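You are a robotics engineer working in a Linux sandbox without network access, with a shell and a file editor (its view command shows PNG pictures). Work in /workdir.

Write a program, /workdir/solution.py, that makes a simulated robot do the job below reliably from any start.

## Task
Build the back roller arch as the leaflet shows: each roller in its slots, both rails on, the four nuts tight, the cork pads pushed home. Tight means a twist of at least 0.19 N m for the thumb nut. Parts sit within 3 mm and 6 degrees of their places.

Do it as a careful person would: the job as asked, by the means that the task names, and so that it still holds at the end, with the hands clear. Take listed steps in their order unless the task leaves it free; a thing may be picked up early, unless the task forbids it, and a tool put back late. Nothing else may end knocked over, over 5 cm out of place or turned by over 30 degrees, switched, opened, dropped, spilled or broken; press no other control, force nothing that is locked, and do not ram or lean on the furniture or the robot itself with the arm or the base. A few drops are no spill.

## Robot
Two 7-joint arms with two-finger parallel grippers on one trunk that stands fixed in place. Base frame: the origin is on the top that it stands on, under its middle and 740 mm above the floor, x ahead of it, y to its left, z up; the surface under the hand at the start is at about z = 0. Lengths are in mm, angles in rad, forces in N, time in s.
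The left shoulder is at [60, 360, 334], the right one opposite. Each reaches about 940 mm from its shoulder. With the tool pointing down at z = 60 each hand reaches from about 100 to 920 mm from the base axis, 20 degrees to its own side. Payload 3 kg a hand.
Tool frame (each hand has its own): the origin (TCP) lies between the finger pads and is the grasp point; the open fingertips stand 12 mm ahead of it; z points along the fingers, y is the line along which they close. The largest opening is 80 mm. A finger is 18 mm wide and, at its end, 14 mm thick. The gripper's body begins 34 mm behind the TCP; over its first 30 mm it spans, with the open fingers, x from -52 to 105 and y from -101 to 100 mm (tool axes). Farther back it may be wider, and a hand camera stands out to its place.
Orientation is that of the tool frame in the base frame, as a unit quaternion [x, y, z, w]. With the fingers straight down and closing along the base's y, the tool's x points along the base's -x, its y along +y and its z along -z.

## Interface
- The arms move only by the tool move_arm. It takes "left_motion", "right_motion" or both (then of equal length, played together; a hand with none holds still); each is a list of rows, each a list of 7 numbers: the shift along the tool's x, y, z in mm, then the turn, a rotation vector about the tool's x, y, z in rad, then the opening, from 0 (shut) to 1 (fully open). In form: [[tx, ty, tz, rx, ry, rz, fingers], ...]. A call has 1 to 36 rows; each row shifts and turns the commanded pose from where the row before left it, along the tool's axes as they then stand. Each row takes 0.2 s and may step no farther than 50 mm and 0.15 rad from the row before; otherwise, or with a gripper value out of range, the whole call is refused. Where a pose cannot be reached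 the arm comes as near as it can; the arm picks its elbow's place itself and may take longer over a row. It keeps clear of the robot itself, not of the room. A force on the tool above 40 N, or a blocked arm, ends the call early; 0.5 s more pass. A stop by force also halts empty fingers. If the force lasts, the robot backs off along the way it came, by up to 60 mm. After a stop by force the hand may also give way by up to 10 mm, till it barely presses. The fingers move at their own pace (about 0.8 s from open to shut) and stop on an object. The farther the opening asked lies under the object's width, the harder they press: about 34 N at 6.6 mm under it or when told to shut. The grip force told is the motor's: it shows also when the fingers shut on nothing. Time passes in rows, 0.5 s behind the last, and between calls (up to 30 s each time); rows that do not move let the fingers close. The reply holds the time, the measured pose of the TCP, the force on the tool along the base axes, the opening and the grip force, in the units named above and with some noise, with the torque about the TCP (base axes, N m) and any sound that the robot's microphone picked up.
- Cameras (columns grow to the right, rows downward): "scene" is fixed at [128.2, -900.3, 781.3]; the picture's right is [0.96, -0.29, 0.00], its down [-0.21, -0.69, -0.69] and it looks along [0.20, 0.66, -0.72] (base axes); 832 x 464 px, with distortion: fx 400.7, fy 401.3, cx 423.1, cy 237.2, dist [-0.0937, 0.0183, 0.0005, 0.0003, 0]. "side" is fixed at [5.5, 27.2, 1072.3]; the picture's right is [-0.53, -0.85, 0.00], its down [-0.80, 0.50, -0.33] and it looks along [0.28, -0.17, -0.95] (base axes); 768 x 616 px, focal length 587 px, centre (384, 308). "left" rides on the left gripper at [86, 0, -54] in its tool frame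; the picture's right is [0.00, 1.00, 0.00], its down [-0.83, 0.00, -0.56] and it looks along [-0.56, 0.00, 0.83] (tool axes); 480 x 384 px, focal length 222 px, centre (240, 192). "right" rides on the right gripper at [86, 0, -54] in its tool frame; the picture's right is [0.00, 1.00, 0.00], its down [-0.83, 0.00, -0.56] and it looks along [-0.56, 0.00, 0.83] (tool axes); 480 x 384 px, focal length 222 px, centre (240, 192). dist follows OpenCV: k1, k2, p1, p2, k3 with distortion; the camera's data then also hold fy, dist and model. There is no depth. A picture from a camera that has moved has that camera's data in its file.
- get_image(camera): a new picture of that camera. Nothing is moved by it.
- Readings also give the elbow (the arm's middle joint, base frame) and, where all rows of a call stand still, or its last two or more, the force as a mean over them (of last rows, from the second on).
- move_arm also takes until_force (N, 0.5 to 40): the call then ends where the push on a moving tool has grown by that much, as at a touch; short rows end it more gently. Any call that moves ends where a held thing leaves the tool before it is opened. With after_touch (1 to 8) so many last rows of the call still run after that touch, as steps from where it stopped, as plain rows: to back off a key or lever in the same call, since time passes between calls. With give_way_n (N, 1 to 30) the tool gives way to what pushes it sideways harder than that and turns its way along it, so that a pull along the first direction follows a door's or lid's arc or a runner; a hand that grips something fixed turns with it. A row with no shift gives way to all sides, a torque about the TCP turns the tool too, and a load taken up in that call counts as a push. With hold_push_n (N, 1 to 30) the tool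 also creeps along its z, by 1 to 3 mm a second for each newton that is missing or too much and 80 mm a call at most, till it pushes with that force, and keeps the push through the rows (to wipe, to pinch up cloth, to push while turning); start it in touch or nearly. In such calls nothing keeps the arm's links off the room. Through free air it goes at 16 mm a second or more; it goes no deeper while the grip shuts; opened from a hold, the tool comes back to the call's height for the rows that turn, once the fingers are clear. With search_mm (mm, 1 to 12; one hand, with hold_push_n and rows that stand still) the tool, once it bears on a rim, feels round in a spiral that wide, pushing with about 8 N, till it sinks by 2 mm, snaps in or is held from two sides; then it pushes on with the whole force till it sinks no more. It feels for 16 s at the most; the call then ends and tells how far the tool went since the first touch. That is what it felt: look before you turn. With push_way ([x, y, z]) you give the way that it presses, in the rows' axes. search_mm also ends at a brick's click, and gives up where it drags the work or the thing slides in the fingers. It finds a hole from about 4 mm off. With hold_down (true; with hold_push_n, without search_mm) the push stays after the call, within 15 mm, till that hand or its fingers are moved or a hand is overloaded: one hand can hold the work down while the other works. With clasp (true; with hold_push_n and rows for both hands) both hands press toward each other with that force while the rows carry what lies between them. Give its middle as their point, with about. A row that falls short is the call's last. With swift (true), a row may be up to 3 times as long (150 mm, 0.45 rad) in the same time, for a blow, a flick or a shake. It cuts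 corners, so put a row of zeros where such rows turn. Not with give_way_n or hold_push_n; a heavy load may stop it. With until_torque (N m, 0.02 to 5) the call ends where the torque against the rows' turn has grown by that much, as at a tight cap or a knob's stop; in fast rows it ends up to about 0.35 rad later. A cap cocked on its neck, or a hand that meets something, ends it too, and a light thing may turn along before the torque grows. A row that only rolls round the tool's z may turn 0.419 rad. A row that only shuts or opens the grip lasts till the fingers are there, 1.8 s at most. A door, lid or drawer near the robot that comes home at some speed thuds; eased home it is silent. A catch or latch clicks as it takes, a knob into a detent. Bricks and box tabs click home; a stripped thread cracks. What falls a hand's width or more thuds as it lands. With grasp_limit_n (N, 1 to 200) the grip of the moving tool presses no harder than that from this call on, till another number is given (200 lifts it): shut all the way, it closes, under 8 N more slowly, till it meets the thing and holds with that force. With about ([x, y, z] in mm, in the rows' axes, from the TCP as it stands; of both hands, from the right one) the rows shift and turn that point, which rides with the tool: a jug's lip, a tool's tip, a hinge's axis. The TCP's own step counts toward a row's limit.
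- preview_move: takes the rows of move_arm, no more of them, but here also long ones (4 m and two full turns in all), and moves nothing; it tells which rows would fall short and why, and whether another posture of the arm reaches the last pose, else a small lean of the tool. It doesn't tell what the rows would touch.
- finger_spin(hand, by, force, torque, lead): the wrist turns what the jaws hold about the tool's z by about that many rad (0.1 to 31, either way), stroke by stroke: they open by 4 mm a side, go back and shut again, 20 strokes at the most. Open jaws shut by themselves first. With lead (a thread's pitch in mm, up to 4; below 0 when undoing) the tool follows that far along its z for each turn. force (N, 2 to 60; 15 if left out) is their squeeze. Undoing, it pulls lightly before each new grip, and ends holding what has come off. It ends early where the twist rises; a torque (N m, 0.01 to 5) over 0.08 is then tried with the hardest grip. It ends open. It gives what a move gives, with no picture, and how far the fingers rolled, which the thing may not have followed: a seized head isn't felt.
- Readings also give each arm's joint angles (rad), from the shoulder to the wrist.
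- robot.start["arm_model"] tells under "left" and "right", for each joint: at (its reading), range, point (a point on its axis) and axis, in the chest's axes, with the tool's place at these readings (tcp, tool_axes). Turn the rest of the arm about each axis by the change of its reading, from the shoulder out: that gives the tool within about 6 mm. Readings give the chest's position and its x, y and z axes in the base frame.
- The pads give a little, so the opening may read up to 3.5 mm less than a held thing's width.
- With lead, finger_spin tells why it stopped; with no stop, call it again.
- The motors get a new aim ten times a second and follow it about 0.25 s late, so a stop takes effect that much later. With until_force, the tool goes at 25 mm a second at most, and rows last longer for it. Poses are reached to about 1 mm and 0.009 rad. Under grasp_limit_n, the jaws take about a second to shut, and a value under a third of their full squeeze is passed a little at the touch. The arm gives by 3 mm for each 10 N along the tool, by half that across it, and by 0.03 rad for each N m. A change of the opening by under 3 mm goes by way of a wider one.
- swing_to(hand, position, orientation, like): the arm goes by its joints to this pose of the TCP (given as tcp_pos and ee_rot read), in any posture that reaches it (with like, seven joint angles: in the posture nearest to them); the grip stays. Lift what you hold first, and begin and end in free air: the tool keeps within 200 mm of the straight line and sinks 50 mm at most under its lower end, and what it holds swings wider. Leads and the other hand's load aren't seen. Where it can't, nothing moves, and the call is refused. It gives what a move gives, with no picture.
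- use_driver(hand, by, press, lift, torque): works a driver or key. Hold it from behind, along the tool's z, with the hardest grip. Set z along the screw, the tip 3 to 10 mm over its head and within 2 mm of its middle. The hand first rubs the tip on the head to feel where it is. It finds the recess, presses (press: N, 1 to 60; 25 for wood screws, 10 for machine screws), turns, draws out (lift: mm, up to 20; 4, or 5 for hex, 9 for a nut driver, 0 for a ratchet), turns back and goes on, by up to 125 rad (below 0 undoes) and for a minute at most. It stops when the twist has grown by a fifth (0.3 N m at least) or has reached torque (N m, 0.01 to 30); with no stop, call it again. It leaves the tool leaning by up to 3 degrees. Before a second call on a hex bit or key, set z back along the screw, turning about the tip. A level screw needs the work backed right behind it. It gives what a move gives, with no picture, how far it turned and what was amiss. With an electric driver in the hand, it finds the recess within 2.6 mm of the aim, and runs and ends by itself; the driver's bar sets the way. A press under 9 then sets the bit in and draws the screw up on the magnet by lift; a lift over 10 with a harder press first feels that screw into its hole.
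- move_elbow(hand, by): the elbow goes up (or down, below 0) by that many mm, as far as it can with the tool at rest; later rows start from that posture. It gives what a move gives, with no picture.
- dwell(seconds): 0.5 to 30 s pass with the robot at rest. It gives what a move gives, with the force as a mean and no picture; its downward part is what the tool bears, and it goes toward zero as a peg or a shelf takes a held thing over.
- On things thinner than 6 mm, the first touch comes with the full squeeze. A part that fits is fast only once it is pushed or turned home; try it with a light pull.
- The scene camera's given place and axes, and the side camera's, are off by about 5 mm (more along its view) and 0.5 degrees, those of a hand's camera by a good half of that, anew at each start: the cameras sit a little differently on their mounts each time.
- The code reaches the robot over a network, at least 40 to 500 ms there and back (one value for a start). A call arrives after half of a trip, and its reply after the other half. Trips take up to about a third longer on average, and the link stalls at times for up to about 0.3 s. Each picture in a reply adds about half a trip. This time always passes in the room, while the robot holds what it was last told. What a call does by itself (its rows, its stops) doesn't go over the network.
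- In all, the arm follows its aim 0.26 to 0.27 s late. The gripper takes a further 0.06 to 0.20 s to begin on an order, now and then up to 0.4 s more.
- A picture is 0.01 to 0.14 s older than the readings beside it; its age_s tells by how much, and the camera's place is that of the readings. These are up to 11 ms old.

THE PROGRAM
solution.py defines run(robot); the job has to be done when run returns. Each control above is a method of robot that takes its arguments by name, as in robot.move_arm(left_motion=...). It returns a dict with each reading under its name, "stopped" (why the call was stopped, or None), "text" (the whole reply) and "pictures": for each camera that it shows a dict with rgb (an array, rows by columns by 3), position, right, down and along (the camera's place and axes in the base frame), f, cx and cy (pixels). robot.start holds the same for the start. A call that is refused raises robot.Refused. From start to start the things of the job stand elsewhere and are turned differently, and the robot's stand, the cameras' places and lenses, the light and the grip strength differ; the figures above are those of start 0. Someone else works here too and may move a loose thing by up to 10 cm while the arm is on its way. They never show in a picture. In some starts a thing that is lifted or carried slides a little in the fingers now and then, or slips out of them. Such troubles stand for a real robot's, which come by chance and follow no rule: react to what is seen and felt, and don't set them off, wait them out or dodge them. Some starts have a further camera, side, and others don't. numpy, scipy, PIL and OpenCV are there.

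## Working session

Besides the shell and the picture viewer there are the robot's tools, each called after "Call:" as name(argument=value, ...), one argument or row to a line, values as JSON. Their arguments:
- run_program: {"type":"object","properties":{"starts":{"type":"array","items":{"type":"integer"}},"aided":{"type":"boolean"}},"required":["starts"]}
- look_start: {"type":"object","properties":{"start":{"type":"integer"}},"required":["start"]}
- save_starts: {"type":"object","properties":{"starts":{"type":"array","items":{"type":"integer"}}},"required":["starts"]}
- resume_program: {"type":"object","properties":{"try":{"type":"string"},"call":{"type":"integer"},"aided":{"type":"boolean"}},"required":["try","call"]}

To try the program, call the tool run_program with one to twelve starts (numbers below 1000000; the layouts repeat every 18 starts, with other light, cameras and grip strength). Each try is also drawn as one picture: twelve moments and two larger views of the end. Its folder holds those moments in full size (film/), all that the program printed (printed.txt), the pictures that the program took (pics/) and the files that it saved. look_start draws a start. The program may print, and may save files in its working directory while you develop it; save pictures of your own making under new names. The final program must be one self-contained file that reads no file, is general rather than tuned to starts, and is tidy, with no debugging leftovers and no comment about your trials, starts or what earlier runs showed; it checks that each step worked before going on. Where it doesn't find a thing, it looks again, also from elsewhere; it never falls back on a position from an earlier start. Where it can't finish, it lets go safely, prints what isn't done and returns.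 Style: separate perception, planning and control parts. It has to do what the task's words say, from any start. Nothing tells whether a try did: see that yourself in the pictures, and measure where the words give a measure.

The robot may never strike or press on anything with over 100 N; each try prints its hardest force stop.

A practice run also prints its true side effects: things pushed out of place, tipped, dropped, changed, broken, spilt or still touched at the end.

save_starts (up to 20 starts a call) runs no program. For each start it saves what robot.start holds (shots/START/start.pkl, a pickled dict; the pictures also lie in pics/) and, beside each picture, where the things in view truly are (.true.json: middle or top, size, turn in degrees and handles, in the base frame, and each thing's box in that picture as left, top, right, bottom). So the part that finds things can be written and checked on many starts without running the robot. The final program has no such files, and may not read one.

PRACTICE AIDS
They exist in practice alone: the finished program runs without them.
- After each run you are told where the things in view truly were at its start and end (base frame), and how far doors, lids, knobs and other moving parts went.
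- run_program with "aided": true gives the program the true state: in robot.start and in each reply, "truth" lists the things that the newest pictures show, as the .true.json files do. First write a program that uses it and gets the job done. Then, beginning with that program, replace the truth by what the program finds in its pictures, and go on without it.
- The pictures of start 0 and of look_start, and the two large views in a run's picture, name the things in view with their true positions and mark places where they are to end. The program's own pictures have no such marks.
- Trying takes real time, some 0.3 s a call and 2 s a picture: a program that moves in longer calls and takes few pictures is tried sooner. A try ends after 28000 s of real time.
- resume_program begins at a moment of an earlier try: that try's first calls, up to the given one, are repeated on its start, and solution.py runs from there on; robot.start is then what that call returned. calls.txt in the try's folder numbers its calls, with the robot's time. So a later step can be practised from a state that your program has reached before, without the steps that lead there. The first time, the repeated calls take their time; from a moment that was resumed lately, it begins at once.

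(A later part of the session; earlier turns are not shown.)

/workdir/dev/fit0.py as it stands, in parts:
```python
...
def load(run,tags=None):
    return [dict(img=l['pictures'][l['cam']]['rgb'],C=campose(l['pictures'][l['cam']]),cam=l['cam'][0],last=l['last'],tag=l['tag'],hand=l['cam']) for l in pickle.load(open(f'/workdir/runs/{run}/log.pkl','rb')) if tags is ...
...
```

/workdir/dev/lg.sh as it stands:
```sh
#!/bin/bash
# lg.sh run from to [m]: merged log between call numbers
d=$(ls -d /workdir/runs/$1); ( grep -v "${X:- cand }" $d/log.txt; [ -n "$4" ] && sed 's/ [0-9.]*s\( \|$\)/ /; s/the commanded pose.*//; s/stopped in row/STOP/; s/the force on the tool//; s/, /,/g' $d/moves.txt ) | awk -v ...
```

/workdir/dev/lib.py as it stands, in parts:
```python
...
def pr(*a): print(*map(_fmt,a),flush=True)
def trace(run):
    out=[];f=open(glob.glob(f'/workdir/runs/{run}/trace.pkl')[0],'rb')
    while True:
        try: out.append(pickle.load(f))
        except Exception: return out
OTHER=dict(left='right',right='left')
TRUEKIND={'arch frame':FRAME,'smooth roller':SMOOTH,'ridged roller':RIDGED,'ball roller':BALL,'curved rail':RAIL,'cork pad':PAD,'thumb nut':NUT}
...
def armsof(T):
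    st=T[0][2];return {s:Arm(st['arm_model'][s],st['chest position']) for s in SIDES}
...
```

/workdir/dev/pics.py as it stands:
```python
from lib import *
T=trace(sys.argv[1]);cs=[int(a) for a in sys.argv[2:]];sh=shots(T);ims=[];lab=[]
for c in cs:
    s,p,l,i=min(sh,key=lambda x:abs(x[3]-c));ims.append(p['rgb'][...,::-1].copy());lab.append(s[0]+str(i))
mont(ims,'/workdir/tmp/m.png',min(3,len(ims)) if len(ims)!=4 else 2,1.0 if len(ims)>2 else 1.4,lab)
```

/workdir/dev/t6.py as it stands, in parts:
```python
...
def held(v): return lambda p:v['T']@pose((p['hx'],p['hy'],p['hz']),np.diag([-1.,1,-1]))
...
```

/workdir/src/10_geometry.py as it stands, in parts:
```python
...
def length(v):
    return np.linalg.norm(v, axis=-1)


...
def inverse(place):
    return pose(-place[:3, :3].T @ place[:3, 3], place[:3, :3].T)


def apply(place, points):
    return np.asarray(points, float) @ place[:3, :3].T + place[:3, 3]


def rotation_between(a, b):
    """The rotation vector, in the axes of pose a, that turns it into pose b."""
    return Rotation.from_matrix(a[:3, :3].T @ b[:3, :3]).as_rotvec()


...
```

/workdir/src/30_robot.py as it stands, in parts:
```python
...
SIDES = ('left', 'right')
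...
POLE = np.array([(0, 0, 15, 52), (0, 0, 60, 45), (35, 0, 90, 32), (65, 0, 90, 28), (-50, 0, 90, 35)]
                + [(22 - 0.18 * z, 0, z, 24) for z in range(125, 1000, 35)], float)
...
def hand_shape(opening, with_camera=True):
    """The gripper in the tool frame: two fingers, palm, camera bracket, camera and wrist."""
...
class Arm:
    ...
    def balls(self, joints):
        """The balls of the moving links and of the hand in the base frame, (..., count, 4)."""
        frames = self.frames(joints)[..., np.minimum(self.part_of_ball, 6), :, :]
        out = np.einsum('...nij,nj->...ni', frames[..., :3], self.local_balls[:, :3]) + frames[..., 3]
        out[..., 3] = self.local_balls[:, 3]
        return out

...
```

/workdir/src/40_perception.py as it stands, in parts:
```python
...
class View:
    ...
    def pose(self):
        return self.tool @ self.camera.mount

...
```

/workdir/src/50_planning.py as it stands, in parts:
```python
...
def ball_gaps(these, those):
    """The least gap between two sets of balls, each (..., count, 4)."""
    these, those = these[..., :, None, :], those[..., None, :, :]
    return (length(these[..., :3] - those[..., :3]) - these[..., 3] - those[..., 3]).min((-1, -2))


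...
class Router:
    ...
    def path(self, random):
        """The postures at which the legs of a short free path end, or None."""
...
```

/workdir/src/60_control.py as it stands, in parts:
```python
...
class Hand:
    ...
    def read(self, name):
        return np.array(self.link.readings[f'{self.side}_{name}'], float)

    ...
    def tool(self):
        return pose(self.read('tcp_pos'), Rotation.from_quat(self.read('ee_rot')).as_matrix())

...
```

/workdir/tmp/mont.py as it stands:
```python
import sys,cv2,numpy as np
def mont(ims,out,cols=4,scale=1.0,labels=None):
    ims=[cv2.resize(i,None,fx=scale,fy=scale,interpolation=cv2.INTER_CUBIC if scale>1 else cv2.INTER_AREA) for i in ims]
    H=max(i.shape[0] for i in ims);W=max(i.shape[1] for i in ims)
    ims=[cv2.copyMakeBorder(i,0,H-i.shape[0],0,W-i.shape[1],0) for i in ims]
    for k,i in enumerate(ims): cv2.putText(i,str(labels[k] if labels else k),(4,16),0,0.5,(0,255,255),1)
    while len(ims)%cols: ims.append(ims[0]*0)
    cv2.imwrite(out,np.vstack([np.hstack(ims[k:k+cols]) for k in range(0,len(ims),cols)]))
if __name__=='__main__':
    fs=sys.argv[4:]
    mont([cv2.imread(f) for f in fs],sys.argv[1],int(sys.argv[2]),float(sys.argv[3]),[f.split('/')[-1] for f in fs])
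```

```bash
cd /workdir && cat > dev/t25.py <<'E'
from lib import *
# self-collision events versus my model
def pairs(A,q,O,qo):
    b=A.balls(q);part=A.part_of_ball;out={}
    tg={'ownbase':A.base,'own01':b[part<=1],'obase':O.base,'o01':O.balls(qo)[O.part_of_ball<=1],'o2+':O.balls(qo)[O.part_of_ball>1],'pole':POLE}
    for n,t in tg.items():
        for p in range(4 if n.startswith('own') else 2,8): out[n,p]=ball_gaps(b[part==p],t)
    return out
ev=[];ok=[]
for run in sorted(glob.glob('/workdir/runs/0[12]*')):
    if not os.path.exists(run+'/trace.pkl'): continue
    T=trace(run.split('/')[-1]);arms=armsof(T)
    for i,(n,k,r) in enumerate(T):
        if isinstance(r,dict) and n in('move_arm','swing_to'):
            h=k.get('hand') or ('left' if 'left_motion' in k else 'right')
            row=(run[-11:],i,h,np.array(r[h+'_joint angles']),np.array(r[OTHER[h]+'_joint angles']),r[h+'_finger_gap'])
            if "robot's body" in r['text'] or 'other arm' in r['text']: ev.append(row+([l for l in r['text'].split('\n') if "robot's body" in l or 'other arm' in l][0][-75:],))
            else: ok.append(row)
pickle.dump((ev,ok,arms),open('/workdir/tmp/selfcol.pkl','wb'))
for run,i,h,q,qo,g,tx in ev:
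    P=pairs(arms[h],q,arms[OTHER[h]],qo);s=sorted(P,key=P.get)[:3]
    pr(run,i,h[0],arms[h].tool(q),' '.join('%s/%d:%.0f'%(*x,P[x]) for x in s),tx[-32:])
print(len(ok))
E
python3 dev/t25.py 2>&1 | cut -c1-170
```

```text
021_start54 225 l <222.1 -200.2 23.2|178.2 29.9 0.1> obase/7:46 obase/6:50 pole/2:52 dy; short by 5.0 mm and 0.0 rad)
021_start54 242 l <228.4 -288.5 118.3|85.6 0.1 -0.2> o01/7:29 obase/7:30 o01/4:31 y; short by 11.0 mm and 0.0 rad)
021_start54 244 l <228.1 -288.2 118.0|85.6 0.0 -0.2> o01/7:29 obase/7:30 o01/4:31 y; short by 18.0 mm and 0.0 rad)
021_start54 246 l <228.1 -288.2 118.0|85.6 0.0 -0.2> o01/7:29 obase/7:30 o01/4:31 y; short by 16.0 mm and 0.0 rad)
021_start54 249 l <243.0 -298.8 101.4|-100.4 -1.7 1.7> o01/4:18 obase/7:41 o01/7:42 ; short by 6.0 mm and 0.035 rad)
021_start54 252 l <234.9 -292.9 115.5|-97.2 -0.9 0.6> o01/4:29 obase/7:35 o01/7:35  short by 32.0 mm and 0.052 rad)
021_start54 254 l <234.9 -292.9 115.5|-97.2 -0.9 0.6> o01/4:29 obase/7:35 o01/7:35  short by 33.0 mm and 0.052 rad)
021_start54 336 l <227.2 -288.5 117.4|-95.9 0.1 0.1> o01/7:30 obase/7:30 o01/4:32 dy; short by 8.0 mm and 0.0 rad)
021_start54 338 l <227.2 -288.5 117.4|-95.9 0.1 0.1> o01/7:30 obase/7:30 o01/4:32 y; short by 17.0 mm and 0.0 rad)
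021_start54 340 l <227.2 -288.5 117.4|-95.9 0.1 0.1> o01/7:30 obase/7:30 o01/4:32 y; short by 18.0 mm and 0.0 rad)
021_start57 725 l <259.0 -349.2 109.2|105.3 -0.1 -0.0> o01/4:29 obase/7:35 o01/7:35 y; short by 15.0 mm and 0.0 rad)
021_start57 728 l <259.0 -349.2 109.2|105.3 -0.1 -0.0> o01/4:29 obase/7:35 o01/7:35 dy; short by 8.0 mm and 0.0 rad)
021_start57 729 l <259.0 -349.2 109.2|105.3 -0.1 -0.0> o01/4:29 obase/7:35 o01/7:35 dy; short by 4.0 mm and 0.0 rad)
021_start57 732 l <259.0 -349.2 109.2|105.3 -0.1 -0.0> o01/4:29 obase/7:35 o01/7:35 dy; short by 8.0 mm and 0.0 rad)
021_start57 733 l <259.0 -349.2 109.2|105.3 -0.1 -0.0> o01/4:29 obase/7:35 o01/7:35 dy; short by 4.0 mm and 0.0 rad)
021_start57 734 l <259.0 -349.2 109.2|105.3 -0.1 -0.0> o01/4:29 obase/7:35 o01/7:35 dy; short by 8.0 mm and 0.0 rad)
021_start57 735 l <259.0 -349.2 109.2|105.3 -0.1 -0.0> o01/4:29 obase/7:35 o01/7:35 dy; short by 4.0 mm and 0.0 rad)
021_start57 736 l <259.0 -349.2 109.2|105.3 -0.1 -0.0> o01/4:29 obase/7:35 o01/7:35 dy; short by 8.0 mm and 0.0 rad)
021_start57 737 l <259.0 -349.2 109.2|105.3 -0.1 -0.0> o01/4:29 obase/7:35 o01/7:35 dy; short by 4.0 mm and 0.0 rad)
021_start57 738 l <259.0 -349.2 109.2|105.3 -0.1 -0.0> o01/4:29 obase/7:35 o01/7:35 dy; short by 9.0 mm and 0.0 rad)
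021_start57 739 l <259.0 -349.2 109.2|105.3 -0.1 -0.0> o01/4:29 obase/7:35 o01/7:35 dy; short by 5.0 mm and 0.0 rad)
021_start57 740 l <259.0 -349.2 109.2|105.3 -0.1 -0.0> o01/4:29 obase/7:35 o01/7:35 dy; short by 8.0 mm and 0.0 rad)
021_start57 741 l <259.0 -349.2 109.2|105.3 -0.1 -0.0> o01/4:29 obase/7:35 o01/7:35 dy; short by 5.0 mm and 0.0 rad)
021_start57 744 l <259.0 -349.2 109.2|105.3 -0.1 -0.0> o01/4:29 obase/7:35 o01/7:35 dy; short by 8.0 mm and 0.0 rad)
021_start57 745 l <259.0 -349.2 109.2|105.3 -0.1 -0.0> o01/4:29 obase/7:35 o01/7:35 dy; short by 4.0 mm and 0.0 rad)
021_start57 746 l <259.0 -349.2 109.2|105.3 -0.1 -0.0> o01/4:29 obase/7:35 o01/7:35 dy; short by 8.0 mm and 0.0 rad)
021_start57 747 l <259.0 -349.2 109.2|105.3 -0.1 -0.0> o01/4:29 obase/7:35 o01/7:35 dy; short by 4.0 mm and 0.0 rad)
021_start57 748 l <259.0 -349.2 109.2|105.3 -0.1 -0.0> o01/4:29 obase/7:35 o01/7:35 dy; short by 8.0 mm and 0.0 rad)
021_start57 749 l <259.0 -349.2 109.2|105.3 -0.1 -0.0> o01/4:29 obase/7:35 o01/7:35 dy; short by 5.0 mm and 0.0 rad)
021_start57 750 l <259.0 -349.2 109.2|105.3 -0.1 -0.0> o01/4:29 obase/7:35 o01/7:35 dy; short by 8.0 mm and 0.0 rad)
021_start57 751 l <259.0 -349.2 109.2|105.3 -0.1 -0.0> o01/4:29 obase/7:35 o01/7:35 dy; short by 4.0 mm and 0.0 rad)
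021_start57 756 l <257.5 -349.7 107.5|75.1 -0.6 0.6> o01/4:24 obase/7:37 o01/7:37 y; short by 12.0 mm and 0.0 rad)
021_start57 759 l <258.4 -350.0 108.0|75.1 -0.6 0.5> o01/4:24 obase/7:37 o01/7:38 y; short by 10.0 mm and 0.0 rad)
021_start57 760 l <258.4 -350.0 108.0|75.1 -0.6 0.5> o01/4:24 obase/7:37 o01/7:38 dy; short by 5.0 mm and 0.0 rad)
021_start57 763 l <258.4 -350.0 108.0|75.1 -0.6 0.5> o01/4:24 obase/7:37 o01/7:38 y; short by 10.0 mm and 0.0 rad)
021_start57 764 l <258.4 -350.0 108.0|75.1 -0.6 0.5> o01/4:24 obase/7:37 o01/7:38 dy; short by 5.0 mm and 0.0 rad)
021_start57 765 l <258.4 -350.0 108.0|75.1 -0.6 0.5> o01/4:24 obase/7:37 o01/7:38 y; short by 10.0 mm and 0.0 rad)
021_start57 766 l <258.4 -350.0 108.0|75.1 -0.6 0.5> o01/4:24 obase/7:37 o01/7:38 dy; short by 5.0 mm and 0.0 rad)
021_start57 767 l <258.4 -350.0 108.0|75.1 -0.6 0.5> o01/4:24 obase/7:37 o01/7:38 y; short by 10.0 mm and 0.0 rad)
021_start57 768 l <258.4 -350.0 108.0|75.1 -0.6 0.5> o01/4:24 obase/7:37 o01/7:38 dy; short by 5.0 mm and 0.0 rad)
021_start57 769 l <258.4 -350.0 108.0|75.1 -0.6 0.5> o01/4:24 obase/7:37 o01/7:38 y; short by 10.0 mm and 0.0 rad)
021_start57 770 l <258.4 -350.0 108.0|75.1 -0.6 0.5> o01/4:24 obase/7:37 o01/7:38 dy; short by 5.0 mm and 0.0 rad)
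021_start57 771 l <258.4 -350.0 108.0|75.1 -0.6 0.5> o01/4:24 obase/7:37 o01/7:38 y; short by 10.0 mm and 0.0 rad)
021_start57 772 l <258.4 -350.0 108.0|75.1 -0.6 0.5> o01/4:24 obase/7:37 o01/7:38 dy; short by 5.0 mm and 0.0 rad)
021_start57 775 l <258.4 -350.0 108.0|75.1 -0.6 0.5> o01/4:24 obase/7:37 o01/7:38 y; short by 10.0 mm and 0.0 rad)
021_start57 776 l <258.4 -350.0 108.0|75.1 -0.6 0.5> o01/4:24 obase/7:37 o01/7:38 dy; short by 5.0 mm and 0.0 rad)
021_start57 777 l <258.4 -350.0 108.0|75.1 -0.6 0.5> o01/4:24 obase/7:37 o01/7:38 y; short by 10.0 mm and 0.0 rad)
021_start57 778 l <258.4 -350.0 108.0|75.1 -0.6 0.5> o01/4:24 obase/7:37 o01/7:38 dy; short by 5.0 mm and 0.0 rad)
021_start57 779 l <258.4 -350.0 108.0|75.1 -0.6 0.5> o01/4:24 obase/7:37 o01/7:38 y; short by 10.0 mm and 0.0 rad)
021_start57 780 l <258.4 -350.0 108.0|75.1 -0.6 0.5> o01/4:24 obase/7:37 o01/7:38 dy; short by 5.0 mm and 0.0 rad)
021_start57 781 l <258.4 -350.0 108.0|75.1 -0.6 0.5> o01/4:24 obase/7:37 o01/7:38 y; short by 10.0 mm and 0.0 rad)
021_start57 782 l <258.4 -350.0 108.0|75.1 -0.6 0.5> o01/4:24 obase/7:37 o01/7:38 dy; short by 5.0 mm and 0.0 rad)
021_start57 792 l <120.8 -209.9 66.6|-150.3 -1.0 0.3> obase/7:37 o01/6:47 obase/6:48  short by 13.0 mm and 0.017 rad)
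021_start57 793 l <120.8 -209.9 66.6|-150.3 -1.0 0.3> obase/7:37 o01/6:47 obase/6:48 ; short by 3.0 mm and 0.017 rad)
021_start57 809 l <257.9 -350.5 57.4|-108.7 0.2 -0.0> o01/4:34 obase/7:37 o01/7:53 ; short by 0.0 mm and 0.105 rad)
021_start57 811 l <256.9 -349.9 56.7|113.2 0.1 -0.1> obase/7:35 o01/4:42 o01/7:51 ; short by 0.0 mm and 0.401 rad)
021_start57 813 l <259.4 -350.5 57.9|-107.9 -0.3 -0.1> o01/4:36 obase/7:38 o01/7:54 ; short by 0.0 mm and 0.157 rad)
021_start57 815 l <259.1 -349.6 57.5|112.7 -0.4 0.0> obase/7:38 o01/4:43 o01/7:53 ; short by 0.0 mm and 0.367 rad)
021_start57 817 l <258.9 -350.5 58.0|-108.3 -0.3 0.2> o01/4:36 obase/7:38 o01/7:53 ; short by 0.0 mm and 0.157 rad)
021_start57 819 l <258.6 -349.7 57.0|113.1 -0.1 -0.1> obase/7:37 o01/4:43 o01/7:53 ; short by 0.0 mm and 0.384 rad)
021_start57 821 l <257.6 -351.6 58.3|-109.1 -0.5 -0.1> o01/4:35 obase/7:37 o01/7:53 ; short by 0.0 mm and 0.175 rad)
021_start57 823 l <258.5 -349.2 57.1|113.3 -0.1 0.2> obase/7:37 o01/4:44 o01/7:53 ; short by 0.0 mm and 0.401 rad)
021_start57 825 l <258.7 -350.4 57.4|-109.3 -0.2 0.3> o01/4:36 obase/7:39 o01/7:54 ; short by 0.0 mm and 0.192 rad)
021_start57 827 l <257.8 -349.1 56.0|113.5 -0.1 0.1> obase/7:37 o01/4:43 o01/7:53 ; short by 0.0 mm and 0.401 rad)
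021_start57 829 l <258.1 -352.1 57.1|-108.1 -0.2 0.3> o01/4:35 obase/7:37 o01/7:52 ; short by 0.0 mm and 0.157 rad)
021_start57 831 l <259.1 -350.1 57.1|111.5 0.2 -0.0> obase/7:37 o01/4:44 o01/7:52 ; short by 0.0 mm and 0.367 rad)
021_start57 833 l <258.0 -352.7 58.2|-108.8 -0.4 0.1> o01/4:34 obase/7:37 o01/7:52 ; short by 0.0 mm and 0.175 rad)
021_start57 835 l <258.4 -349.7 57.6|112.0 -0.1 -0.2> obase/7:36 o01/4:42 o01/7:52 ; short by 0.0 mm and 0.367 rad)
021_start57 837 l <257.1 -352.6 57.4|-108.8 -0.1 0.1> o01/4:33 obase/7:36 o01/7:52 ; short by 0.0 mm and 0.175 rad)
021_start57 839 l <257.8 -350.8 57.4|111.8 0.2 0.3> obase/7:36 o01/4:43 o01/7:52 ; short by 0.0 mm and 0.367 rad)
021_start57 841 l <258.3 -352.7 58.1|-107.5 -0.1 0.0> o01/4:34 obase/7:36 o01/7:52 y; short by 0.0 mm and 0.14 rad)
021_start57 843 l <259.0 -351.9 56.7|111.5 0.3 -0.1> obase/7:37 o01/4:43 o01/7:52 ; short by 0.0 mm and 0.349 rad)
021_start57 845 l <259.9 -352.4 57.2|-107.2 -0.2 0.1> o01/4:36 obase/7:38 o01/7:53 y; short by 0.0 mm and 0.14 rad)
021_start57 847 l <257.5 -351.9 56.3|111.6 0.0 0.1> obase/7:36 o01/4:42 o01/7:52 ; short by 0.0 mm and 0.349 rad)
021_start57 849 l <259.4 -351.0 57.2|-107.9 -0.2 0.1> o01/4:36 obase/7:38 o01/7:54 ; short by 0.0 mm and 0.157 rad)
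021_start57 851 l <257.6 -351.8 56.1|111.8 0.1 -0.0> obase/7:36 o01/4:42 o01/7:52 ; short by 0.0 mm and 0.367 rad)
021_start57 853 l <260.2 -349.3 57.9|-104.4 -0.0 0.0> o01/4:36 obase/7:37 o01/7:52 ; short by 0.0 mm and 0.105 rad)
021_start57 855 l <257.0 -351.0 57.7|110.2 -0.1 0.0> obase/7:34 o01/4:41 o01/7:50 ; short by 0.0 mm and 0.279 rad)
021_start57 857 l <260.7 -348.5 57.6|-108.0 0.1 0.0> o01/4:37 obase/7:40 o01/7:55 ; short by 0.0 mm and 0.314 rad)
021_start57 859 l <258.0 -350.2 57.0|109.7 0.2 -0.0> obase/7:34 o01/4:43 o01/7:50 ; short by 0.0 mm and 0.314 rad)
021_start57 861 l <261.2 -348.7 58.0|-110.4 0.2 -0.1> o01/4:36 obase/7:42 o01/7:57 ; short by 0.0 mm and 0.314 rad)
021_start57 863 l <258.7 -350.8 57.9|106.8 0.1 -0.2> obase/7:34 o01/4:42 o01/7:49 ; short by 0.0 mm and 0.314 rad)
021_start57 865 l <259.8 -348.7 56.9|-107.2 -0.0 -0.2> o01/4:36 obase/7:39 o01/7:54 ; short by 0.0 mm and 0.262 rad)
021_start57 867 l <260.4 -349.1 56.8|108.6 0.1 -0.1> obase/7:36 o01/4:44 o01/7:52 ; short by 0.0 mm and 0.279 rad)
021_start57 869 l <261.9 -348.4 56.7|-103.7 -0.1 -0.3> o01/4:37 obase/7:39 o01/7:55 y; short by 0.0 mm and 0.07 rad)
021_start57 873 l <257.6 -350.6 57.6|-109.4 -0.1 -0.1> o01/4:33 obase/7:38 o01/7:53 y; short by 0.0 mm and 0.14 rad)
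021_start57 877 l <257.5 -349.6 57.4|-109.9 0.1 0.2> o01/4:32 obase/7:38 o01/7:53 ; short by 0.0 mm and 0.157 rad)
021_start57 881 l <258.9 -349.9 56.9|-108.7 0.0 -0.1> o01/4:33 obase/7:39 o01/7:54 ; short by 0.0 mm and 0.279 rad)
021_start60 431 l <260.1 -311.9 118.5|-89.3 -0.0 5.9> o01/7:33 obase/7:37 o01/4:40 dy; short by 8.0 mm and 0.0 rad)
021_start60 441 l <260.2 -309.7 115.4|-89.6 -0.2 5.0> o01/4:34 o01/7:36 obase/7:39 ; short by 4.0 mm and 0.017 rad)
021_start60 451 l <259.1 -310.1 115.3|-89.5 -0.0 4.6> o01/4:34 o01/7:35 obase/7:38 dy; short by 7.0 mm and 0.0 rad)
021_start60 461 l <259.5 -311.2 115.1|-89.5 0.0 4.6> o01/4:33 o01/7:35 obase/7:38 dy; short by 6.0 mm and 0.0 rad)
021_start60 893 r <260.7 -452.5 56.5|100.4 -0.2 -0.0> own01/4:21 ownbase/7:70 own01/5:83 ded pose is now the measured one
021_start60 897 r <260.6 -453.5 56.7|174.4 -0.1 -0.0> own01/4:34 own01/5:87 own01/6:110 ded pose is now the measured one
021_start60 913 r <261.8 -455.2 55.8|156.5 0.0 0.0> own01/4:23 own01/5:85 ownbase/4:109 ded pose is now the measured one
021_start60 925 r <261.6 -454.4 55.5|121.0 -0.0 -0.1> own01/4:21 own01/5:85 ownbase/7:95 ded pose is now the measured one
021_start60 929 r <261.0 -455.0 56.6|86.1 0.2 0.1> own01/4:20 ownbase/7:60 own01/7:75 ded pose is now the measured one
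021_start65 351 l <200.7 -246.8 99.2|-89.9 -0.2 -0.3> obase/7:39 o01/7:41 o01/5:70 dy; short by 4.0 mm and 0.0 rad)
021_start65 365 l <201.9 -246.9 100.2|90.4 0.1 -0.3> obase/7:39 o01/7:40 o01/6:50 dy; short by 4.0 mm and 0.0 rad)
5733
```

```bash
cd /workdir && cat > dev/t26.py <<'E'
from lib import *
exec(open('/workdir/dev/t25.py').read().split('ev=[]')[0].split('import *')[1])
ev,ok,arms=pickle.load(open('/workdir/tmp/selfcol.pkl','rb'))
seen={};
for row in ok: seen.setdefault((row[2],tuple((row[3]/0.03).round())),row)
R=[(pairs(arms[h],q,arms[OTHER[h]],qo),run,i,h,q) for run,i,h,q,qo,g in seen.values()]
for key in [('obase',7),('obase',6),('o01',4),('o01',5),('o01',6),('o01',7),('ownbase',7),('own01',4),('own01',5),('own01',7),('pole',7),('pole',4),('pole',3),('pole',2),('o2+',7),('o2+',4)]:
    s=sorted(R,key=lambda r:r[0][key])[:5]
    pr(key,[int(r[0][key]) for r in s],s[0][1],s[0][2],s[0][3],arms[s[0][3]].tool(s[0][4]))
E
python3 dev/t26.py 2>&1 | cut -c1-170
```

```text
[obase 7] [29 31 33 33 34] 021_start54 341 left <227.2 -288.5 117.4|-95.9 0.1 0.1>
[obase 6] [47 52 52 52 53] 021_start57 789 left <119.7 -210.0 66.6|-150.3 -1.0 0.3>
[o01 4] [16 18 20 24 24] 021_start65 423 left <292.5 -302.1 117.0|-90.1 -0.2 10.9>
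[o01 5] [34 35 35 36 39] 021_start65 459 left <291.3 -289.5 106.2|-90.8 -6.9 11.0>
[o01 6] [32 38 46 46 47] 021_start60 142 left <124.5 -168.1 128.9|114.1 -4.8 10.7>
[o01 7] [29 30 31 31 33] 021_start54 341 left <227.2 -288.5 117.4|-95.9 0.1 0.1>
[ownbase 7] [22 24 25 30 31] 021_start65 334 right <194.5 -453.2 20.6|98.7 -14.6 -15.5>
[own01 4] [9 11 12 17 18] 021_start65 334 right <194.5 -453.2 20.6|98.7 -14.6 -15.5>
[own01 5] [30 30 31 31 31] /014_start0 48 right <132.4 -118.2 89.2|89.2 0.4 -0.1>
[own01 7] [22 22 35 36 36] 015_start52 589 left <319.8 358.1 256.5|-119.7 23.9 -0.0>
[pole 7] [11 20 20 20 20] 021_start57 213 left <182.0 59.7 22.8|0.1 0.1 0.2>
[pole 4] [-2 -1 1 4 7] /014_start0 60 right <135.0 -98.8 50.7|89.1 0.0 0.0>
[pole 3] [28 46 54 69 69] 015_start50 307 right <317.6 -272.0 200.7|-60.0 -6.1 -0.0>
[pole 2] [22 41 42 50 53] /013_start0 59 right <421.7 -23.9 147.0|-90.0 -0.3 -0.0>
[o2+ 7] [23 25 25 26 27] 021_start65 483 left <288.7 -277.6 132.0|-94.3 -21.7 12.6>
[o2+ 4] [1 3 3 26 26] 021_start65 426 right <339.2 -159.4 167.8|-150.0 -36.2 -0.1>
```

```bash
cd /workdir && cat > dev/t27.py <<'E'
from lib import *
ev,ok,arms=pickle.load(open('/workdir/tmp/selfcol.pkl','rb'))
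def g(h,q,base,z0):
    T=arms[h].tool(q);P=apply(T,hand_shape(30).sparse)-(*arms[base].shoulder[:2],0)
    P[:,2]=np.maximum(0,P[:,2]-z0);return length(P).min()
seen={}
for row in ev: seen.setdefault((row[2],tuple((row[3]/0.15).round())),row)
for z0 in (70,100,115,130):
    print(z0,[int(g(h,q,'right',z0)) for run,i,h,q,qo,gp,tx in seen.values() if h=='left'])
seen={}
for row in ok: seen.setdefault((row[2],tuple((row[3]/0.05).round())),row)
for own in (0,1):
    R=sorted((g(h,q,h if own else OTHER[h],100),run,i) for run,i,h,q,qo,gp in seen.values() if arms[h].tool(q)[0,3]<330)
    pr(own,R[:6])
T=trace('021_start60')
for i in list(range(884,902))+[911,912,913,923,924,925]:
    n,k,r=T[i]
    if n=='move_arm' and len(k['right_motion'])>1: pr(i,len(k['right_motion']),np.array(r['right_joint angles']),r['t'],bool(r['stopped']))
print(arms['right'].low,arms['right'].high)
E
python3 dev/t27.py 2>&1 | cut -c1-220
```

```text
70 [109, 124, 120, 125, 123, 123, 124, 111, 101, 99, 103, 101, 102, 102, 99, 99, 103, 101, 102, 103, 126, 121, 121]
100 [102, 105, 106, 107, 105, 108, 107, 104, 97, 95, 98, 97, 97, 98, 95, 95, 98, 97, 97, 98, 111, 106, 106]
115 [101, 97, 101, 100, 97, 102, 101, 104, 96, 94, 97, 97, 97, 97, 95, 94, 98, 96, 96, 97, 105, 102, 101]
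130 [101, 91, 98, 95, 92, 97, 97, 103, 96, 94, 97, 97, 97, 97, 95, 94, 98, 96, 96, 97, 101, 99, 99]
0 [[95.21 021_start57 864] [95.48 021_start57 854] [95.73 021_start57 848] [95.84 021_start57 812] [96.13 021_start57 840] [96.76 021_start57 820]]
1 [[93.65 021_start60 847] [93.96 021_start65 334] [94.69 021_start60 849] [96.22 021_start65 335] [97.15 021_start65 336] [109.81 015_start50 266]]
885 5 [ 0.21  0.24 -0.93  2.86 -2.17 -0.22 -3.25] 1620.30 False
887 2 [ 0.18  0.25 -0.9   2.85 -2.15 -0.23 -3.27] 1622.30 False
889 10 [ 0.22  0.26 -0.95  2.88 -2.04 -0.24  0.61] 1626.10 False
891 11 [-0.29  0.23 -0.24  2.72 -2.88 -0.2  -2.38] 1630.30 False
893 10 [ 0.21  0.26 -0.95  2.88 -2.07 -0.24 -0.39] 1633.90 True
895 9 [-0.15  0.23 -0.43  2.74 -2.69 -0.22 -2.62] 1637.50 False
897 10 [ 0.16  0.25 -0.89  2.85 -2.15 -0.23 -1.59] 1640.10 True
899 6 [-0.22  0.22 -0.37  2.74 -2.71 -0.21 -2.6 ] 1642.90 False
901 10 [ 0.23  0.26 -0.97  2.88 -2.04 -0.24  0.6 ] 1646.50 False
911 11 [-0.3   0.23 -0.23  2.72 -2.88 -0.21 -2.38] 1665.80 False
913 10 [ 0.2   0.26 -0.94  2.87 -2.07 -0.24 -1.37] 1668.60 True
923 11 [-0.3   0.23 -0.23  2.72 -2.88 -0.2  -2.37] 1687.80 False
925 10 [ 0.2   0.26 -0.94  2.88 -2.05 -0.24 -0.78] 1691.10 True
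[-2.86 -1.73 -2.86  0.1  -2.86 -0.58 -3.65] [2.86 1.73 2.86 3.04 2.86 3.12 2.08]
```

```bash
cd /workdir && cat > dev/t28.py <<'E'
from lib import *
T=trace(sys.argv[1]);h=sys.argv[2];out=[]
for i in range(int(sys.argv[3]),int(sys.argv[4])):
    n,k,r=T[i]
    if n=='move_arm' and len(k.get(h+'_motion',[]))>1:
        p=r[h+'_tcp_pos'];print(i,len(k[h+'_motion']),np.array(p),np.array(r[h+'_joint angles']),'%.0f'%r[h+'_finger_gap'],str(r['stopped'] or '')[:30],r[h+'_wrist_torque'][2])
E
python3 dev/t28.py 021_start57 right 486 519;  python3 dev/t28.py 021_start60 left 694 702
```

```text
486 10 [ 391.9 -347.6   55.8] [ 0.6   0.16 -0.43  2.88  0.51  0.13  0.5 ] 25  0.0
488 11 [ 393.3 -348.3   56.5] [-0.35  0.14  0.29  2.9  -0.33  0.12 -2.92] 34  -0.02
490 10 [ 391.6 -347.1   55.5] [ 0.6   0.16 -0.42  2.88  0.54  0.13  0.47] 25  -0.02
492 11 [ 393.4 -348.    55.7] [-0.33  0.14  0.27  2.89 -0.35  0.11 -2.91] 34  -0.02
494 10 [ 391.8 -347.    54.9] [ 0.6   0.16 -0.42  2.88  0.52  0.13  0.49] 25  0.02
496 11 [ 393.7 -348.5   55.5] [-0.34  0.15  0.27  2.89 -0.36  0.11 -2.9 ] 34  -0.02
498 10 [ 392.4 -345.9   54.3] [ 0.6   0.17 -0.41  2.88  0.55  0.13  0.48] 25  -0.03
500 11 [ 394.2 -348.2   55.4] [-0.35  0.15  0.29  2.89 -0.33  0.11 -2.93] 34  -0.07
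502 10 [ 394.2 -348.4   54.7] [ 0.6   0.17 -0.41  2.88  0.56  0.13  0.45] 25  -0.05
504 11 [ 395.1 -348.7   55.1] [-0.35  0.15  0.29  2.89 -0.34  0.11 -2.92] 34  -0.15
506 10 [ 392.3 -347.9   53.7] [ 0.41  0.15 -0.26  2.89  0.41  0.12 -0.05] 25 stopped in row 10 (right hand) 0.22
508 10 [ 392.1 -346.9   57.5] [-0.36  0.14  0.31  2.9  -0.37  0.13 -2.88] 34  0.0
510 10 [ 390.9 -347.6   56.9] [ 0.22  0.13 -0.15  2.91  0.12  0.11 -0.77] 25 stopped in row 8 (right hand): 0.05
512 8 [ 393.2 -348.8   58.2] [-0.39  0.13  0.33  2.9  -0.34  0.13 -2.91] 34  -0.03
514 36 [ 393.  -349.    58.2] [-0.35  0.13  0.3   2.9  -0.28  0.13 -2.69] 25 stopped in row 8 (right hand): -0.12
516 2 [ 394.1 -347.8   57.9] [-0.4   0.14  0.34  2.89 -0.34  0.13 -2.91] 33  -0.05
518 3 [ 391.3 -349.2   58.2] [-0.15  0.12  0.14  2.91 -0.13  0.12 -1.86] 24  0.1
695 11 [ 257.  -122.4   55.8] [ 1.23  0.44 -0.04  2.31  0.06  0.39  1.39] 34  0.02
697 10 [ 257.2 -123.    55.6] [ 0.43  0.59  0.69  2.26 -0.76  0.54 -2.06] 24  0.07
699 11 [ 256.8 -122.    55.1] [ 1.05  0.44  0.11  2.31 -0.12  0.39  0.75] 34 stopped in row 11 (left hand): 0.02
701 10 [ 256.3 -122.9   54.4] [ 0.29  0.67  0.82  2.24 -0.92  0.6  -2.72] 25  0.01
```

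```bash
cd /workdir && cat > dev/t29.py <<'E'
from lib import *
T=trace(sys.argv[1]);h=sys.argv[2];aim=None
for i in range(1,int(sys.argv[4])):
    n,k,r=T[i]
    if not isinstance(r,dict) or n=='get_image': continue
    tool=pose(r[h+'_tcp_pos'],Rotation.from_quat(r[h+'_ee_rot']).as_matrix())
    if n=='swing_to' and k['hand']==h: aim=pose(k['position'],Rotation.from_quat(k['orientation']).as_matrix())
    elif n=='move_arm' and h+'_motion' in k and aim is not None:
        for row in k[h+'_motion']: aim=aim@pose(row[:3],Rotation.from_rotvec(row[3:6]).as_matrix())
    else: continue
    if r['stopped']: aim=tool
    if i>=int(sys.argv[3]):
        say=[l[:60] for l in r['text'].split('\n') if not l.startswith(('left', 'right', 'chest', 't:', 'stops so', 'truth'))]
        pr(i,len(k.get(h+'_motion',[])),tool[:3,3]-aim[:3,3],np.degrees(rotation_between(aim,tool)),'%.0f'%r[h+'_finger_gap'],np.array(r[h+'_force']),say)
E
python3 dev/t29.py 021_start57 right 464 500
```

```text
464 1 [0.21 0.31 0.19] [ 0.16 -0.    0.24] 25 [ 0.7 -0.2  0.3] []
466 5 [ 0.3  -0.54 -0.55] [ 0.06 -0.08  0.11] 25 [-0.2  0.  -0.5] []
467 1 [ 0.1  -0.64 -0.35] [ 0.06 -0.08  0.11] 25 [0.1 0.4 0. ] []
469 1 [-0.07  0.2   0.42] [ 0.05 -0.09  0.12] 25 [ 0.2 -0.1  1. ] []
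470 5 [0.23 0.1  0.42] [-0.11 -0.09  0.12] 25 [-0.3  0.8 -0.1] []
471 1 [0.23 0.   0.42] [-0.11 -0.09  0.12] 34 [ 0.7 -0.5  0.1] []
472 5 [-0.33  0.21  0.7 ] [-0.12  0.11 -0.48] 34 [ 0.1 -0.8  0.1] []
473 1 [-0.23  0.41 -0.2 ] [-0.12  0.11 -0.25] 25 [-0.4  1.9 -0.8] []
474 10 [ 0.47 -0.09 -0.36] [-0.05 -0.11  0.27] 25 [0.3 0.9 0.8] []
475 1 [ 0.47 -0.09 -0.46] [-0.05 -0.11  0.12] 34 [-0.2 -0.6  0.5] []
476 11 [ 0.07 -0.29 -1.  ] [ 0.12 -0.23 -0.7 ] 34 [ 0.4 -1.5  1.3] []
477 1 [-0.03  0.01 -0.9 ] [ 0.12 -0.11  0.1 ] 25 [-0.3  2.6  0.9] []
478 10 [ 0.37  0.01 -0.86] [ 0.11 -0.05  0.23] 25 [ 0.6 -1.3 -0.2] []
479 1 [ 0.27  0.01 -0.86] [ 0.11 -0.05  0.12] 34 [ 0.8 -0.2  1.4] []
480 11 [ 0.57  0.51 -1.  ] [ 0.23  0.   -0.59] 34 [ 0.4 -0.2 -0.2] []
481 1 [ 0.37  0.41 -1.  ] [ 0.23 -0.11 -0.13] 25 [ 0.2 -1.4 -1.6] []
482 10 [ 0.27 -0.29 -1.06] [ 0.16 -0.2   0.74] 25 [ 2.3 -4.2 -0.2] []
483 1 [-0.13  0.41 -1.26] [ 0.16 -0.2   0.23] 34 [ 1.3  0.6 -0.4] []
484 11 [ 0.37  0.11 -1.1 ] [-0.12  0.23 -0.59] 34 [-0.3 -0.5  0.8] []
485 1 [ 0.27  0.11 -0.9 ] [-0.12  0.11 -0.25] 25 [ 0.7 -1.4  0.4] []
486 10 [-1.53  0.51 -1.06] [0.05 0.11 0.38] 25 [-4.2  1.3  7.3] []
487 1 [-1.63  0.51 -1.06] [0.05 0.11 0.38] 34 [ 0.4 -0.8 -0.4] []
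488 11 [-0.13 -0.19 -1.  ] [ 0.11  0.   -0.48] 34 [-0.4  0.  -0.6] []
489 1 [ 0.17 -0.09 -1.3 ] [ 0.11  0.   -0.25] 25 [-0.2 -2.9  1. ] []
490 10 [-1.83  1.01 -1.36] [-0.01  0.26  0.12] 25 [-5.5  4.1  9. ] []
491 1 [-1.93  1.01 -1.46] [-0.01  0.26  0.27] 34 [ 0.2  0.1 -1.3] []
492 11 [-0.03  0.11 -1.8 ] [-0.    0.11 -0.48] 34 [-0.6 -0.1  0.7] []
493 1 [ 0.07  0.21 -1.8 ] [-0.    0.11 -0.02] 24 [ 1.   0.8 -0.2] []
494 10 [-1.63  1.11 -1.96] [0.05 0.11 0.12] 25 [-2.5  4.   0. ] []
495 1 [-1.63  1.11 -2.06] [0.05 0.11 0.27] 34 [-0.4 -0.5  0.2] []
496 11 [ 0.27 -0.39 -2.  ] [-0.    0.23 -0.48] 34 [ 0.5 -0.2  2.4] []
497 1 [-0.13  0.01 -2.2 ] [ 0.11  0.23 -0.36] 25 [-0.1  1.8  0.1] []
498 10 [-1.03  2.21 -2.56] [-0.   -0.    0.38] 25 [-2.7  7.2  0.7] []
499 1 [-1.03  2.21 -2.56] [-0.   -0.    0.48] 34 [-0.1  0.  -0.5] []
```

```bash
cd /workdir && X=" cand \|nudged\|no route" W=140 dev/lg.sh 021_start60 494 530;  X=" cand \|nudged\|no route" W=140 dev/lg.sh 021_start60 578 624; X=" cand \|nudged\|no route" W=140 dev/lg.sh 021_start60 655 678;  X=" cand \|nudged\|no route" W=140 dev/lg.sh 021_start60 742 751
```

```text
#500 fit nut<388.9 -122.3 146.0|75.6 1.3 -0.1> [2.18 1.53] sup 0.81 s 1.29 ERR [-0.1 -2.1 0.5]
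#500 fit frame<325.4 -287.4 -0.0|-89.3> [0.16 0.11] sup 0.54 s 0.49 ERR [-0.6 -0.4 1.4]
#503 fit nut<390.4 -121.3 66.3|75.5 0.2 -0.1> [0.31 0.08] sup 0.82 s 1.29 ERR [-0.6 -2.3 0.8] yaw 0.0 tilt 1
#503 fit frame<325.4 -287.3 -0.0|-89.2> [0.06 0.06] sup 0.62 s 0.58 ERR [-0.6 -0.3 1.4]
#505 lowered [12.58] True
#508 fit nut<389.0 -120.1 61.4|75.9 1.1 -0.1> [0.24 1.21] sup 0.79 s 1.32 ERR [ 0.1 -1.9 0.9]
#508 fit frame<325.4 -287.3 -0.0|-89.2> [0.03 0.02] sup 0.57 s 0.66 ERR [-0.6 -0.3 1.4]
#510 lowered [13.7] True
#513 lowered [12.5] True
#516 lowered [12.8] True
#519 lowered [13.6] True
#522 lowered [12.4] True
#525 fit nut<388.2 -121.5 61.0|75.8 1.8 -0.3> [0.06 1.50] sup 0.77 s 1.36 ERR [ 0.2 -2.3 0.5] yaw 0.0 tilt 1
#525 fit frame<324.9 -287.4 -0.0|-89.4> [0.51 0.11] sup 0.57 s 0.79 ERR [-1.1 -0.4 1.4]
#527 lowered [9.81] False
#579 screwed 39.60 [-1.20 2.40] True True 42.1
#583 fit frame<325.2 -287.6 -0.0|-89.2> [0.33 0.12] sup 0.54 s 0.51 ERR [-0.8 0.4 1.4]
#583 fit nut<389.3 -121.1 37.5|-89.2 0.8 0.3> [0.69 0.88] sup 0.51 s 1.22 ERR [ 0.3 -0.2 1. ]
#583 seat error [0.69 0.88]
#583 PLAN nut<492.2 -612.4 0.0|3.6> right <492.2 -612.4 13.5|3.6> -> [166. 66.] <393.4 -452.7 59.5|-74.2> 1.95
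#588 fit nut<492.4 -612.6 0.0|3.4> [0.29 0.21] sup 0.58 s 0.17 ERR [ 0.4 0.4 -0.5]
#596 fit nut<391.6 -451.5 147.6|-74.0 -0.0 -0.4> [3.01 0.41] sup 0.52 s 1.63 ERR [-1.3 1.5 1.1]
#596 fit frame<326.2 -287.6 -0.0|-89.2> [1.01 0.01] sup 0.40 s 0.54 ERR [0.2 0.4 1.4]
#599 fit nut<394.7 -450.9 65.4|-74.3 -0.2 -0.0> [0.90 0.08] sup 0.55 s 1.60 ERR [-1.3 3.1 2. ]
#599 fit frame<326.2 -287.3 -0.0|-89.3> [0.28 0.12] sup 0.56 s 0.62 ERR [0.2 0.7 1.4]
#601 lowered [14.77] True
#604 fit nut<393.1 -452.1 61.7|-74.4 0.3 -0.1> [0.48 0.37] sup 0.55 s 1.59 ERR [-1.9 2.9 2.2]
#604 fit frame<325.9 -287.3 -0.0|-89.3> [0.31 0.03] sup 0.55 s 0.69 ERR [-0.1 0.7 1.4]
#606 lowered [15.16] True
#609 lowered [14.97] True
#612 lowered [14.67] True
#615 lowered [14.97] True
#618 lowered [14.87] True
#621 fit nut<392.5 -453.3 59.9|-74.4 0.5 0.2> [0.06 0.56] sup 0.59 s 1.56 ERR [-1.5 2.6 1.4] yaw 0.0 tilt 1
#621 fit frame<325.6 -287.2 -0.0|-89.2> [0.27 0.12] sup 0.62 s 0.67 ERR [-0.4 0.8 1.4]
#623 lowered [14.83] True
#661 fit nut<257.1 -120.6 147.5|-44.1 1.1 1.0> [1.93 1.32] sup 0.82 s 1.34 ERR [0.1 1.2 1.1]
#661 fit frame<325.5 -287.6 -0.0|-89.2> [0.45 0.05] sup 0.51 s 0.33 ERR [-0.5 0.4 1.4]
#664 fit nut<256.6 -122.2 64.1|-44.2 -0.5 -0.3> [0.26 0.72] sup 0.78 s 1.29 ERR [-0.5 0.9 0.6] yaw 0.0 tilt 1
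#664 fit frame<324.8 -287.9 -0.0|-89.4> [0.72 0.17] sup 0.74 s 0.40 ERR [-1.2 0.1 1.4]
#666 lowered [12.21] True
#669 fit nut<256.9 -123.2 61.4|-44.1 0.7 1.0> [0.15 1.23] sup 0.84 s 1.26 ERR [-0.1 0.6 0.9] yaw 0.0 tilt 1
#669 fit frame<324.9 -287.9 -0.0|-89.4> [0.06 0.01] sup 0.71 s 0.42 ERR [-1.1 0.1 1.4]
#671 lowered [12.57] True
#674 lowered [13.07] True
#677 lowered [8.07] False
#746 fit nut<393.4 -453.9 147.1|90.7 1.2 0.0> [1.99 1.25] sup 0.77 s 1.33 ERR [-0.6 -0.8 0.6]
#746 fit frame<326.4 -287.1 -0.0|-89.2> [0.81 0.16] sup 0.54 s 0.34 ERR [ 0.4 -0.1 1.4]
#749 fit nut<394.4 -451.6 65.2|90.7 -0.6 -0.1> [0.78 0.72] sup 0.78 s 1.32 ERR [ 0.4 -0.7 0.7] yaw 0.0 tilt 1
#749 fit frame<325.5 -287.4 -0.0|-89.1> [0.94 0.12] sup 0.60 s 0.37 ERR [-0.5 -0.4 1.4]
#751 lowered [8.52] False
```

```bash
cd /workdir && cat > dev/t30.py <<'E'
from lib import *
# true slides of held parts, in the tool frame
rows=[]
for run in sorted(glob.glob('/workdir/runs/'+sys.argv[1])):
    if not os.path.exists(run+'/trace.pkl'): continue
    T=trace(run.split('/')[-1]);last=T[0][2];known=[];held={}
    for i,(n,k,r) in enumerate(T):
        if not isinstance(r,dict): continue
        if n=='get_image':
            tr=[t for t in r.get('truth') or [] if t['name'] in TRUEKIND and t['name']!='arch frame']
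            for h,(name,p0,done) in held.items():
                tool=pose(last[h+'_tcp_pos'],Rotation.from_quat(last[h+'_ee_rot']).as_matrix())
                c=[apply(inverse(tool),t['centre'])-p0 for t in tr if t['name']==name]
                if c and not done and length(min(c,key=length))<40: rows.append((run[-11:],i,name,min(c,key=length)));done.append(1)
            known=tr or known
        elif 'left_tcp_pos' in r:
            for h in SIDES:
                rowsk=k.get(h+'_motion')
                if rowsk and rowsk[-1][6]==0 and r[h+'_finger_gap']>5:
                    if h not in held and known:
                        tool=pose(r[h+'_tcp_pos'],Rotation.from_quat(r[h+'_ee_rot']).as_matrix())
                        t=min(known,key=lambda t:length(tool[:3,3]-t['centre']));held[h]=(t['name'],apply(inverse(tool),t['centre']),[])
                elif rowsk: held.pop(h,None)
            last=r
for name in set(r[2] for r in rows):
    D=np.array([r[3] for r in rows if r[2]==name]);pr(name,len(D),np.median(D,0),np.median(np.abs(D-np.median(D,0)),0)*1.5)
for r in rows:
    if length(r[3])>1.8 and 'rail' not in r[2]: pr(*r)
E
python3 dev/t30.py '0[12]*'
```

```text
cork pad 5 [-0.12 -0.21  0.2 ] [0.6  0.08 0.6 ]
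thumb nut 27 [-0.18 -0.    0.19] [0.32 0.44 0.49]
curved rail 32 [-0.07  0.08 -0.5 ] [0.65 0.7  0.63]
ball roller 16 [-0.2   0.34 -0.13] [0.38 0.84 0.46]
ridged roller 24 [-0.25 -0.02  0.02] [0.63 0.79 0.26]
smooth roller 18 [ 0.08 -0.17  0.19] [0.34 1.26 0.37]
015_start40 300 smooth roller [-0.6   1.9   0.49]
015_start45 315 smooth roller [ 0.51 -2.13 -0.61]
015_start50 104 ridged roller [ 0.89 -2.16  0.69]
021_start60 961 cork pad [-0.52 -0.21  2.3 ]
```

```bash
cd /workdir && X=" cand \|no route" W=130 dev/lg.sh 021_start65 383 423 m | grep -v "move_ . 1 "; python3 dev/pics.py 021_start65 392 395 397 403 405 411 414 416
```

```text
#383 swing l 0 <202.3 661.1 535.8|62.9 0.4 -0.0> F [0.2,0.0,-0.5] M [-0.03,0.0,0.03] gap 17.8 
#384 swing l 0 <279.0 790.0 348.2|63.2 0.5 0.1> F [-0.5,-0.4,0.5] M [0.0,-0.02,-0.03] gap 17.6 
#385 swing r 0 <287.7 -785.4 301.3|-61.5 6.0 9.7> F [0.2,0.2,0.4] M [-0.01,0.0,-0.01] gap 0.0 
#386 swing l 0 <311.6 504.4 400.0|24.6 1.2 6.8> F [0.3,-0.3,-0.1] M [0.0,0.0,-0.03] gap 17.6 
#387 swing l 0 <290.2 184.1 400.1|-52.5 1.8 12.0> F [0.3,-0.6,0.2] M [0.05,0.0,0.02] gap 17.6 
#388 swing l 0 <288.9 -297.0 189.3|-89.8 -0.0 11.0> F [0.6,-0.2,-1.3] M [0.04,0.01,-0.03] gap 17.6 
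#390 fit rail<289.6 -354.0 140.1|-89.5 3.0 0.5> [3.45 3.25] sup 0.89 s 1.74 ERR [-3.6 -0.3 1.1] yaw 0.5 tilt 9
#390 fit frame<356.3 -356.8 0.0|-90.1> [0.46 0.22] sup 0.66 col None spr 0.22 ERR [0.3 0.2 1.5]
#391 move_ l 4 <290.0 -296.7 111.7|-90.6 -3.1 10.5> F [-0.1,0.4,-0.7] M [0.02,0.01,0.02] gap 17.6 
#392 swing r 0 <416.0 -632.1 334.4|6.3 3.8 15.8> F [-0.4,0.2,-0.3] M [-0.02,-0.04,0.0] gap 0.0 
#393 swing r 0 <343.6 -165.9 250.1|-149.9 -35.9 -0.1> F [-0.6,-1.0,0.3] M [0.02,0.0,-0.02] gap 0.0 
#396 swing r 0 <373.1 -198.2 311.7|179.8 -21.1 -0.1> F [0.4,0.1,-0.3] M [0.02,-0.02,0.02] gap 0.0 
#400 nudged 0.29 0.37
#400 fit rail<289.3 -359.2 59.2|-90.4 -1.0 -0.2> [7.28 1.09] sup 0.37 s 0.64 ERR [-3.6 -2.7 -5.8] yaw -0.4 tilt 8
#400 fit frame<356.5 -357.0 0.0|-89.9> [0.28 0.19] sup 0.71 s 0.16 ERR [0.5 0. 1.5]
#402 move_ l 8 <290.6 -295.7 98.4|-90.3 -2.4 10.7> F [-0.4,1.6,5.4] M [-0.08,0.05,-0.02] gap 17.6 
#406 nudged 0.38 0.39
#406 fit rail<289.9 -354.1 46.0|-90.1 -2.1 -0.1> [3.74 1.78] sup 0.38 s 0.66 ERR [-4. 1.8 -5.1] yaw -0.1 tilt 9
#406 lowered [ 9.99 21.92] False
#407 move_ l 5 <291.2 -295.4 115.8|-90.2 -2.1 10.7> F [0.3,-0.3,0.1] M [0.0,0.0,0.0] gap 17.6 
#408 swing r 0 <388.7 -378.0 275.1|177.8 -19.8 1.6> F [-0.3,-0.2,0.4] M [0.01,-0.03,0.03] gap 0.0 
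#409 swing r 0 <310.4 -510.0 152.1|179.8 -20.9 0.0> F [0.8,-0.2,-0.2] M [0.01,-0.01,-0.03] gap 0.0 
#412 swing r 0 <257.2 -565.4 153.3|59.6 -36.1 0.2> F [-0.1,-0.1,0.5] M [0.02,-0.05,0.02] gap 0.0 
#416 nudged 0.19 0.23
#416 fit rail<290.5 -354.3 65.6|-89.9 -0.4 0.1> [2.96 1.26] sup 0.19 s 0.62 ERR [-3.6 -0.1 -2.4] yaw 0.1 tilt 9
#416 fit frame<356.6 -356.9 0.0|-89.9> [0.08 0.02] sup 0.71 s 0.08 ERR [0.6 0.1 1.5]
#418 move_ l 8 <291.3 -301.5 98.4|-90.0 -0.5 10.9> F [-0.2,-0.1,3.0] M [-0.06,0.0,0.02] gap 17.6 
#422 nudged 0.22 0.39
#422 fit rail<294.8 -338.9 22.1|-86.5 17.5 0.5> [29.07 17.71] sup 0.39 s 4.14 ERR [ 0. 13.2 -30.1] yaw 3.5 tilt 9
#422 lowered [ 42.11 -57.83] False
#423 move_ l 5 <291.8 -301.6 116.3|-90.1 -0.2 10.9> F [0.0,-0.2,0.3] M [-0.01,0.01,-0.02] gap 17.6 
```

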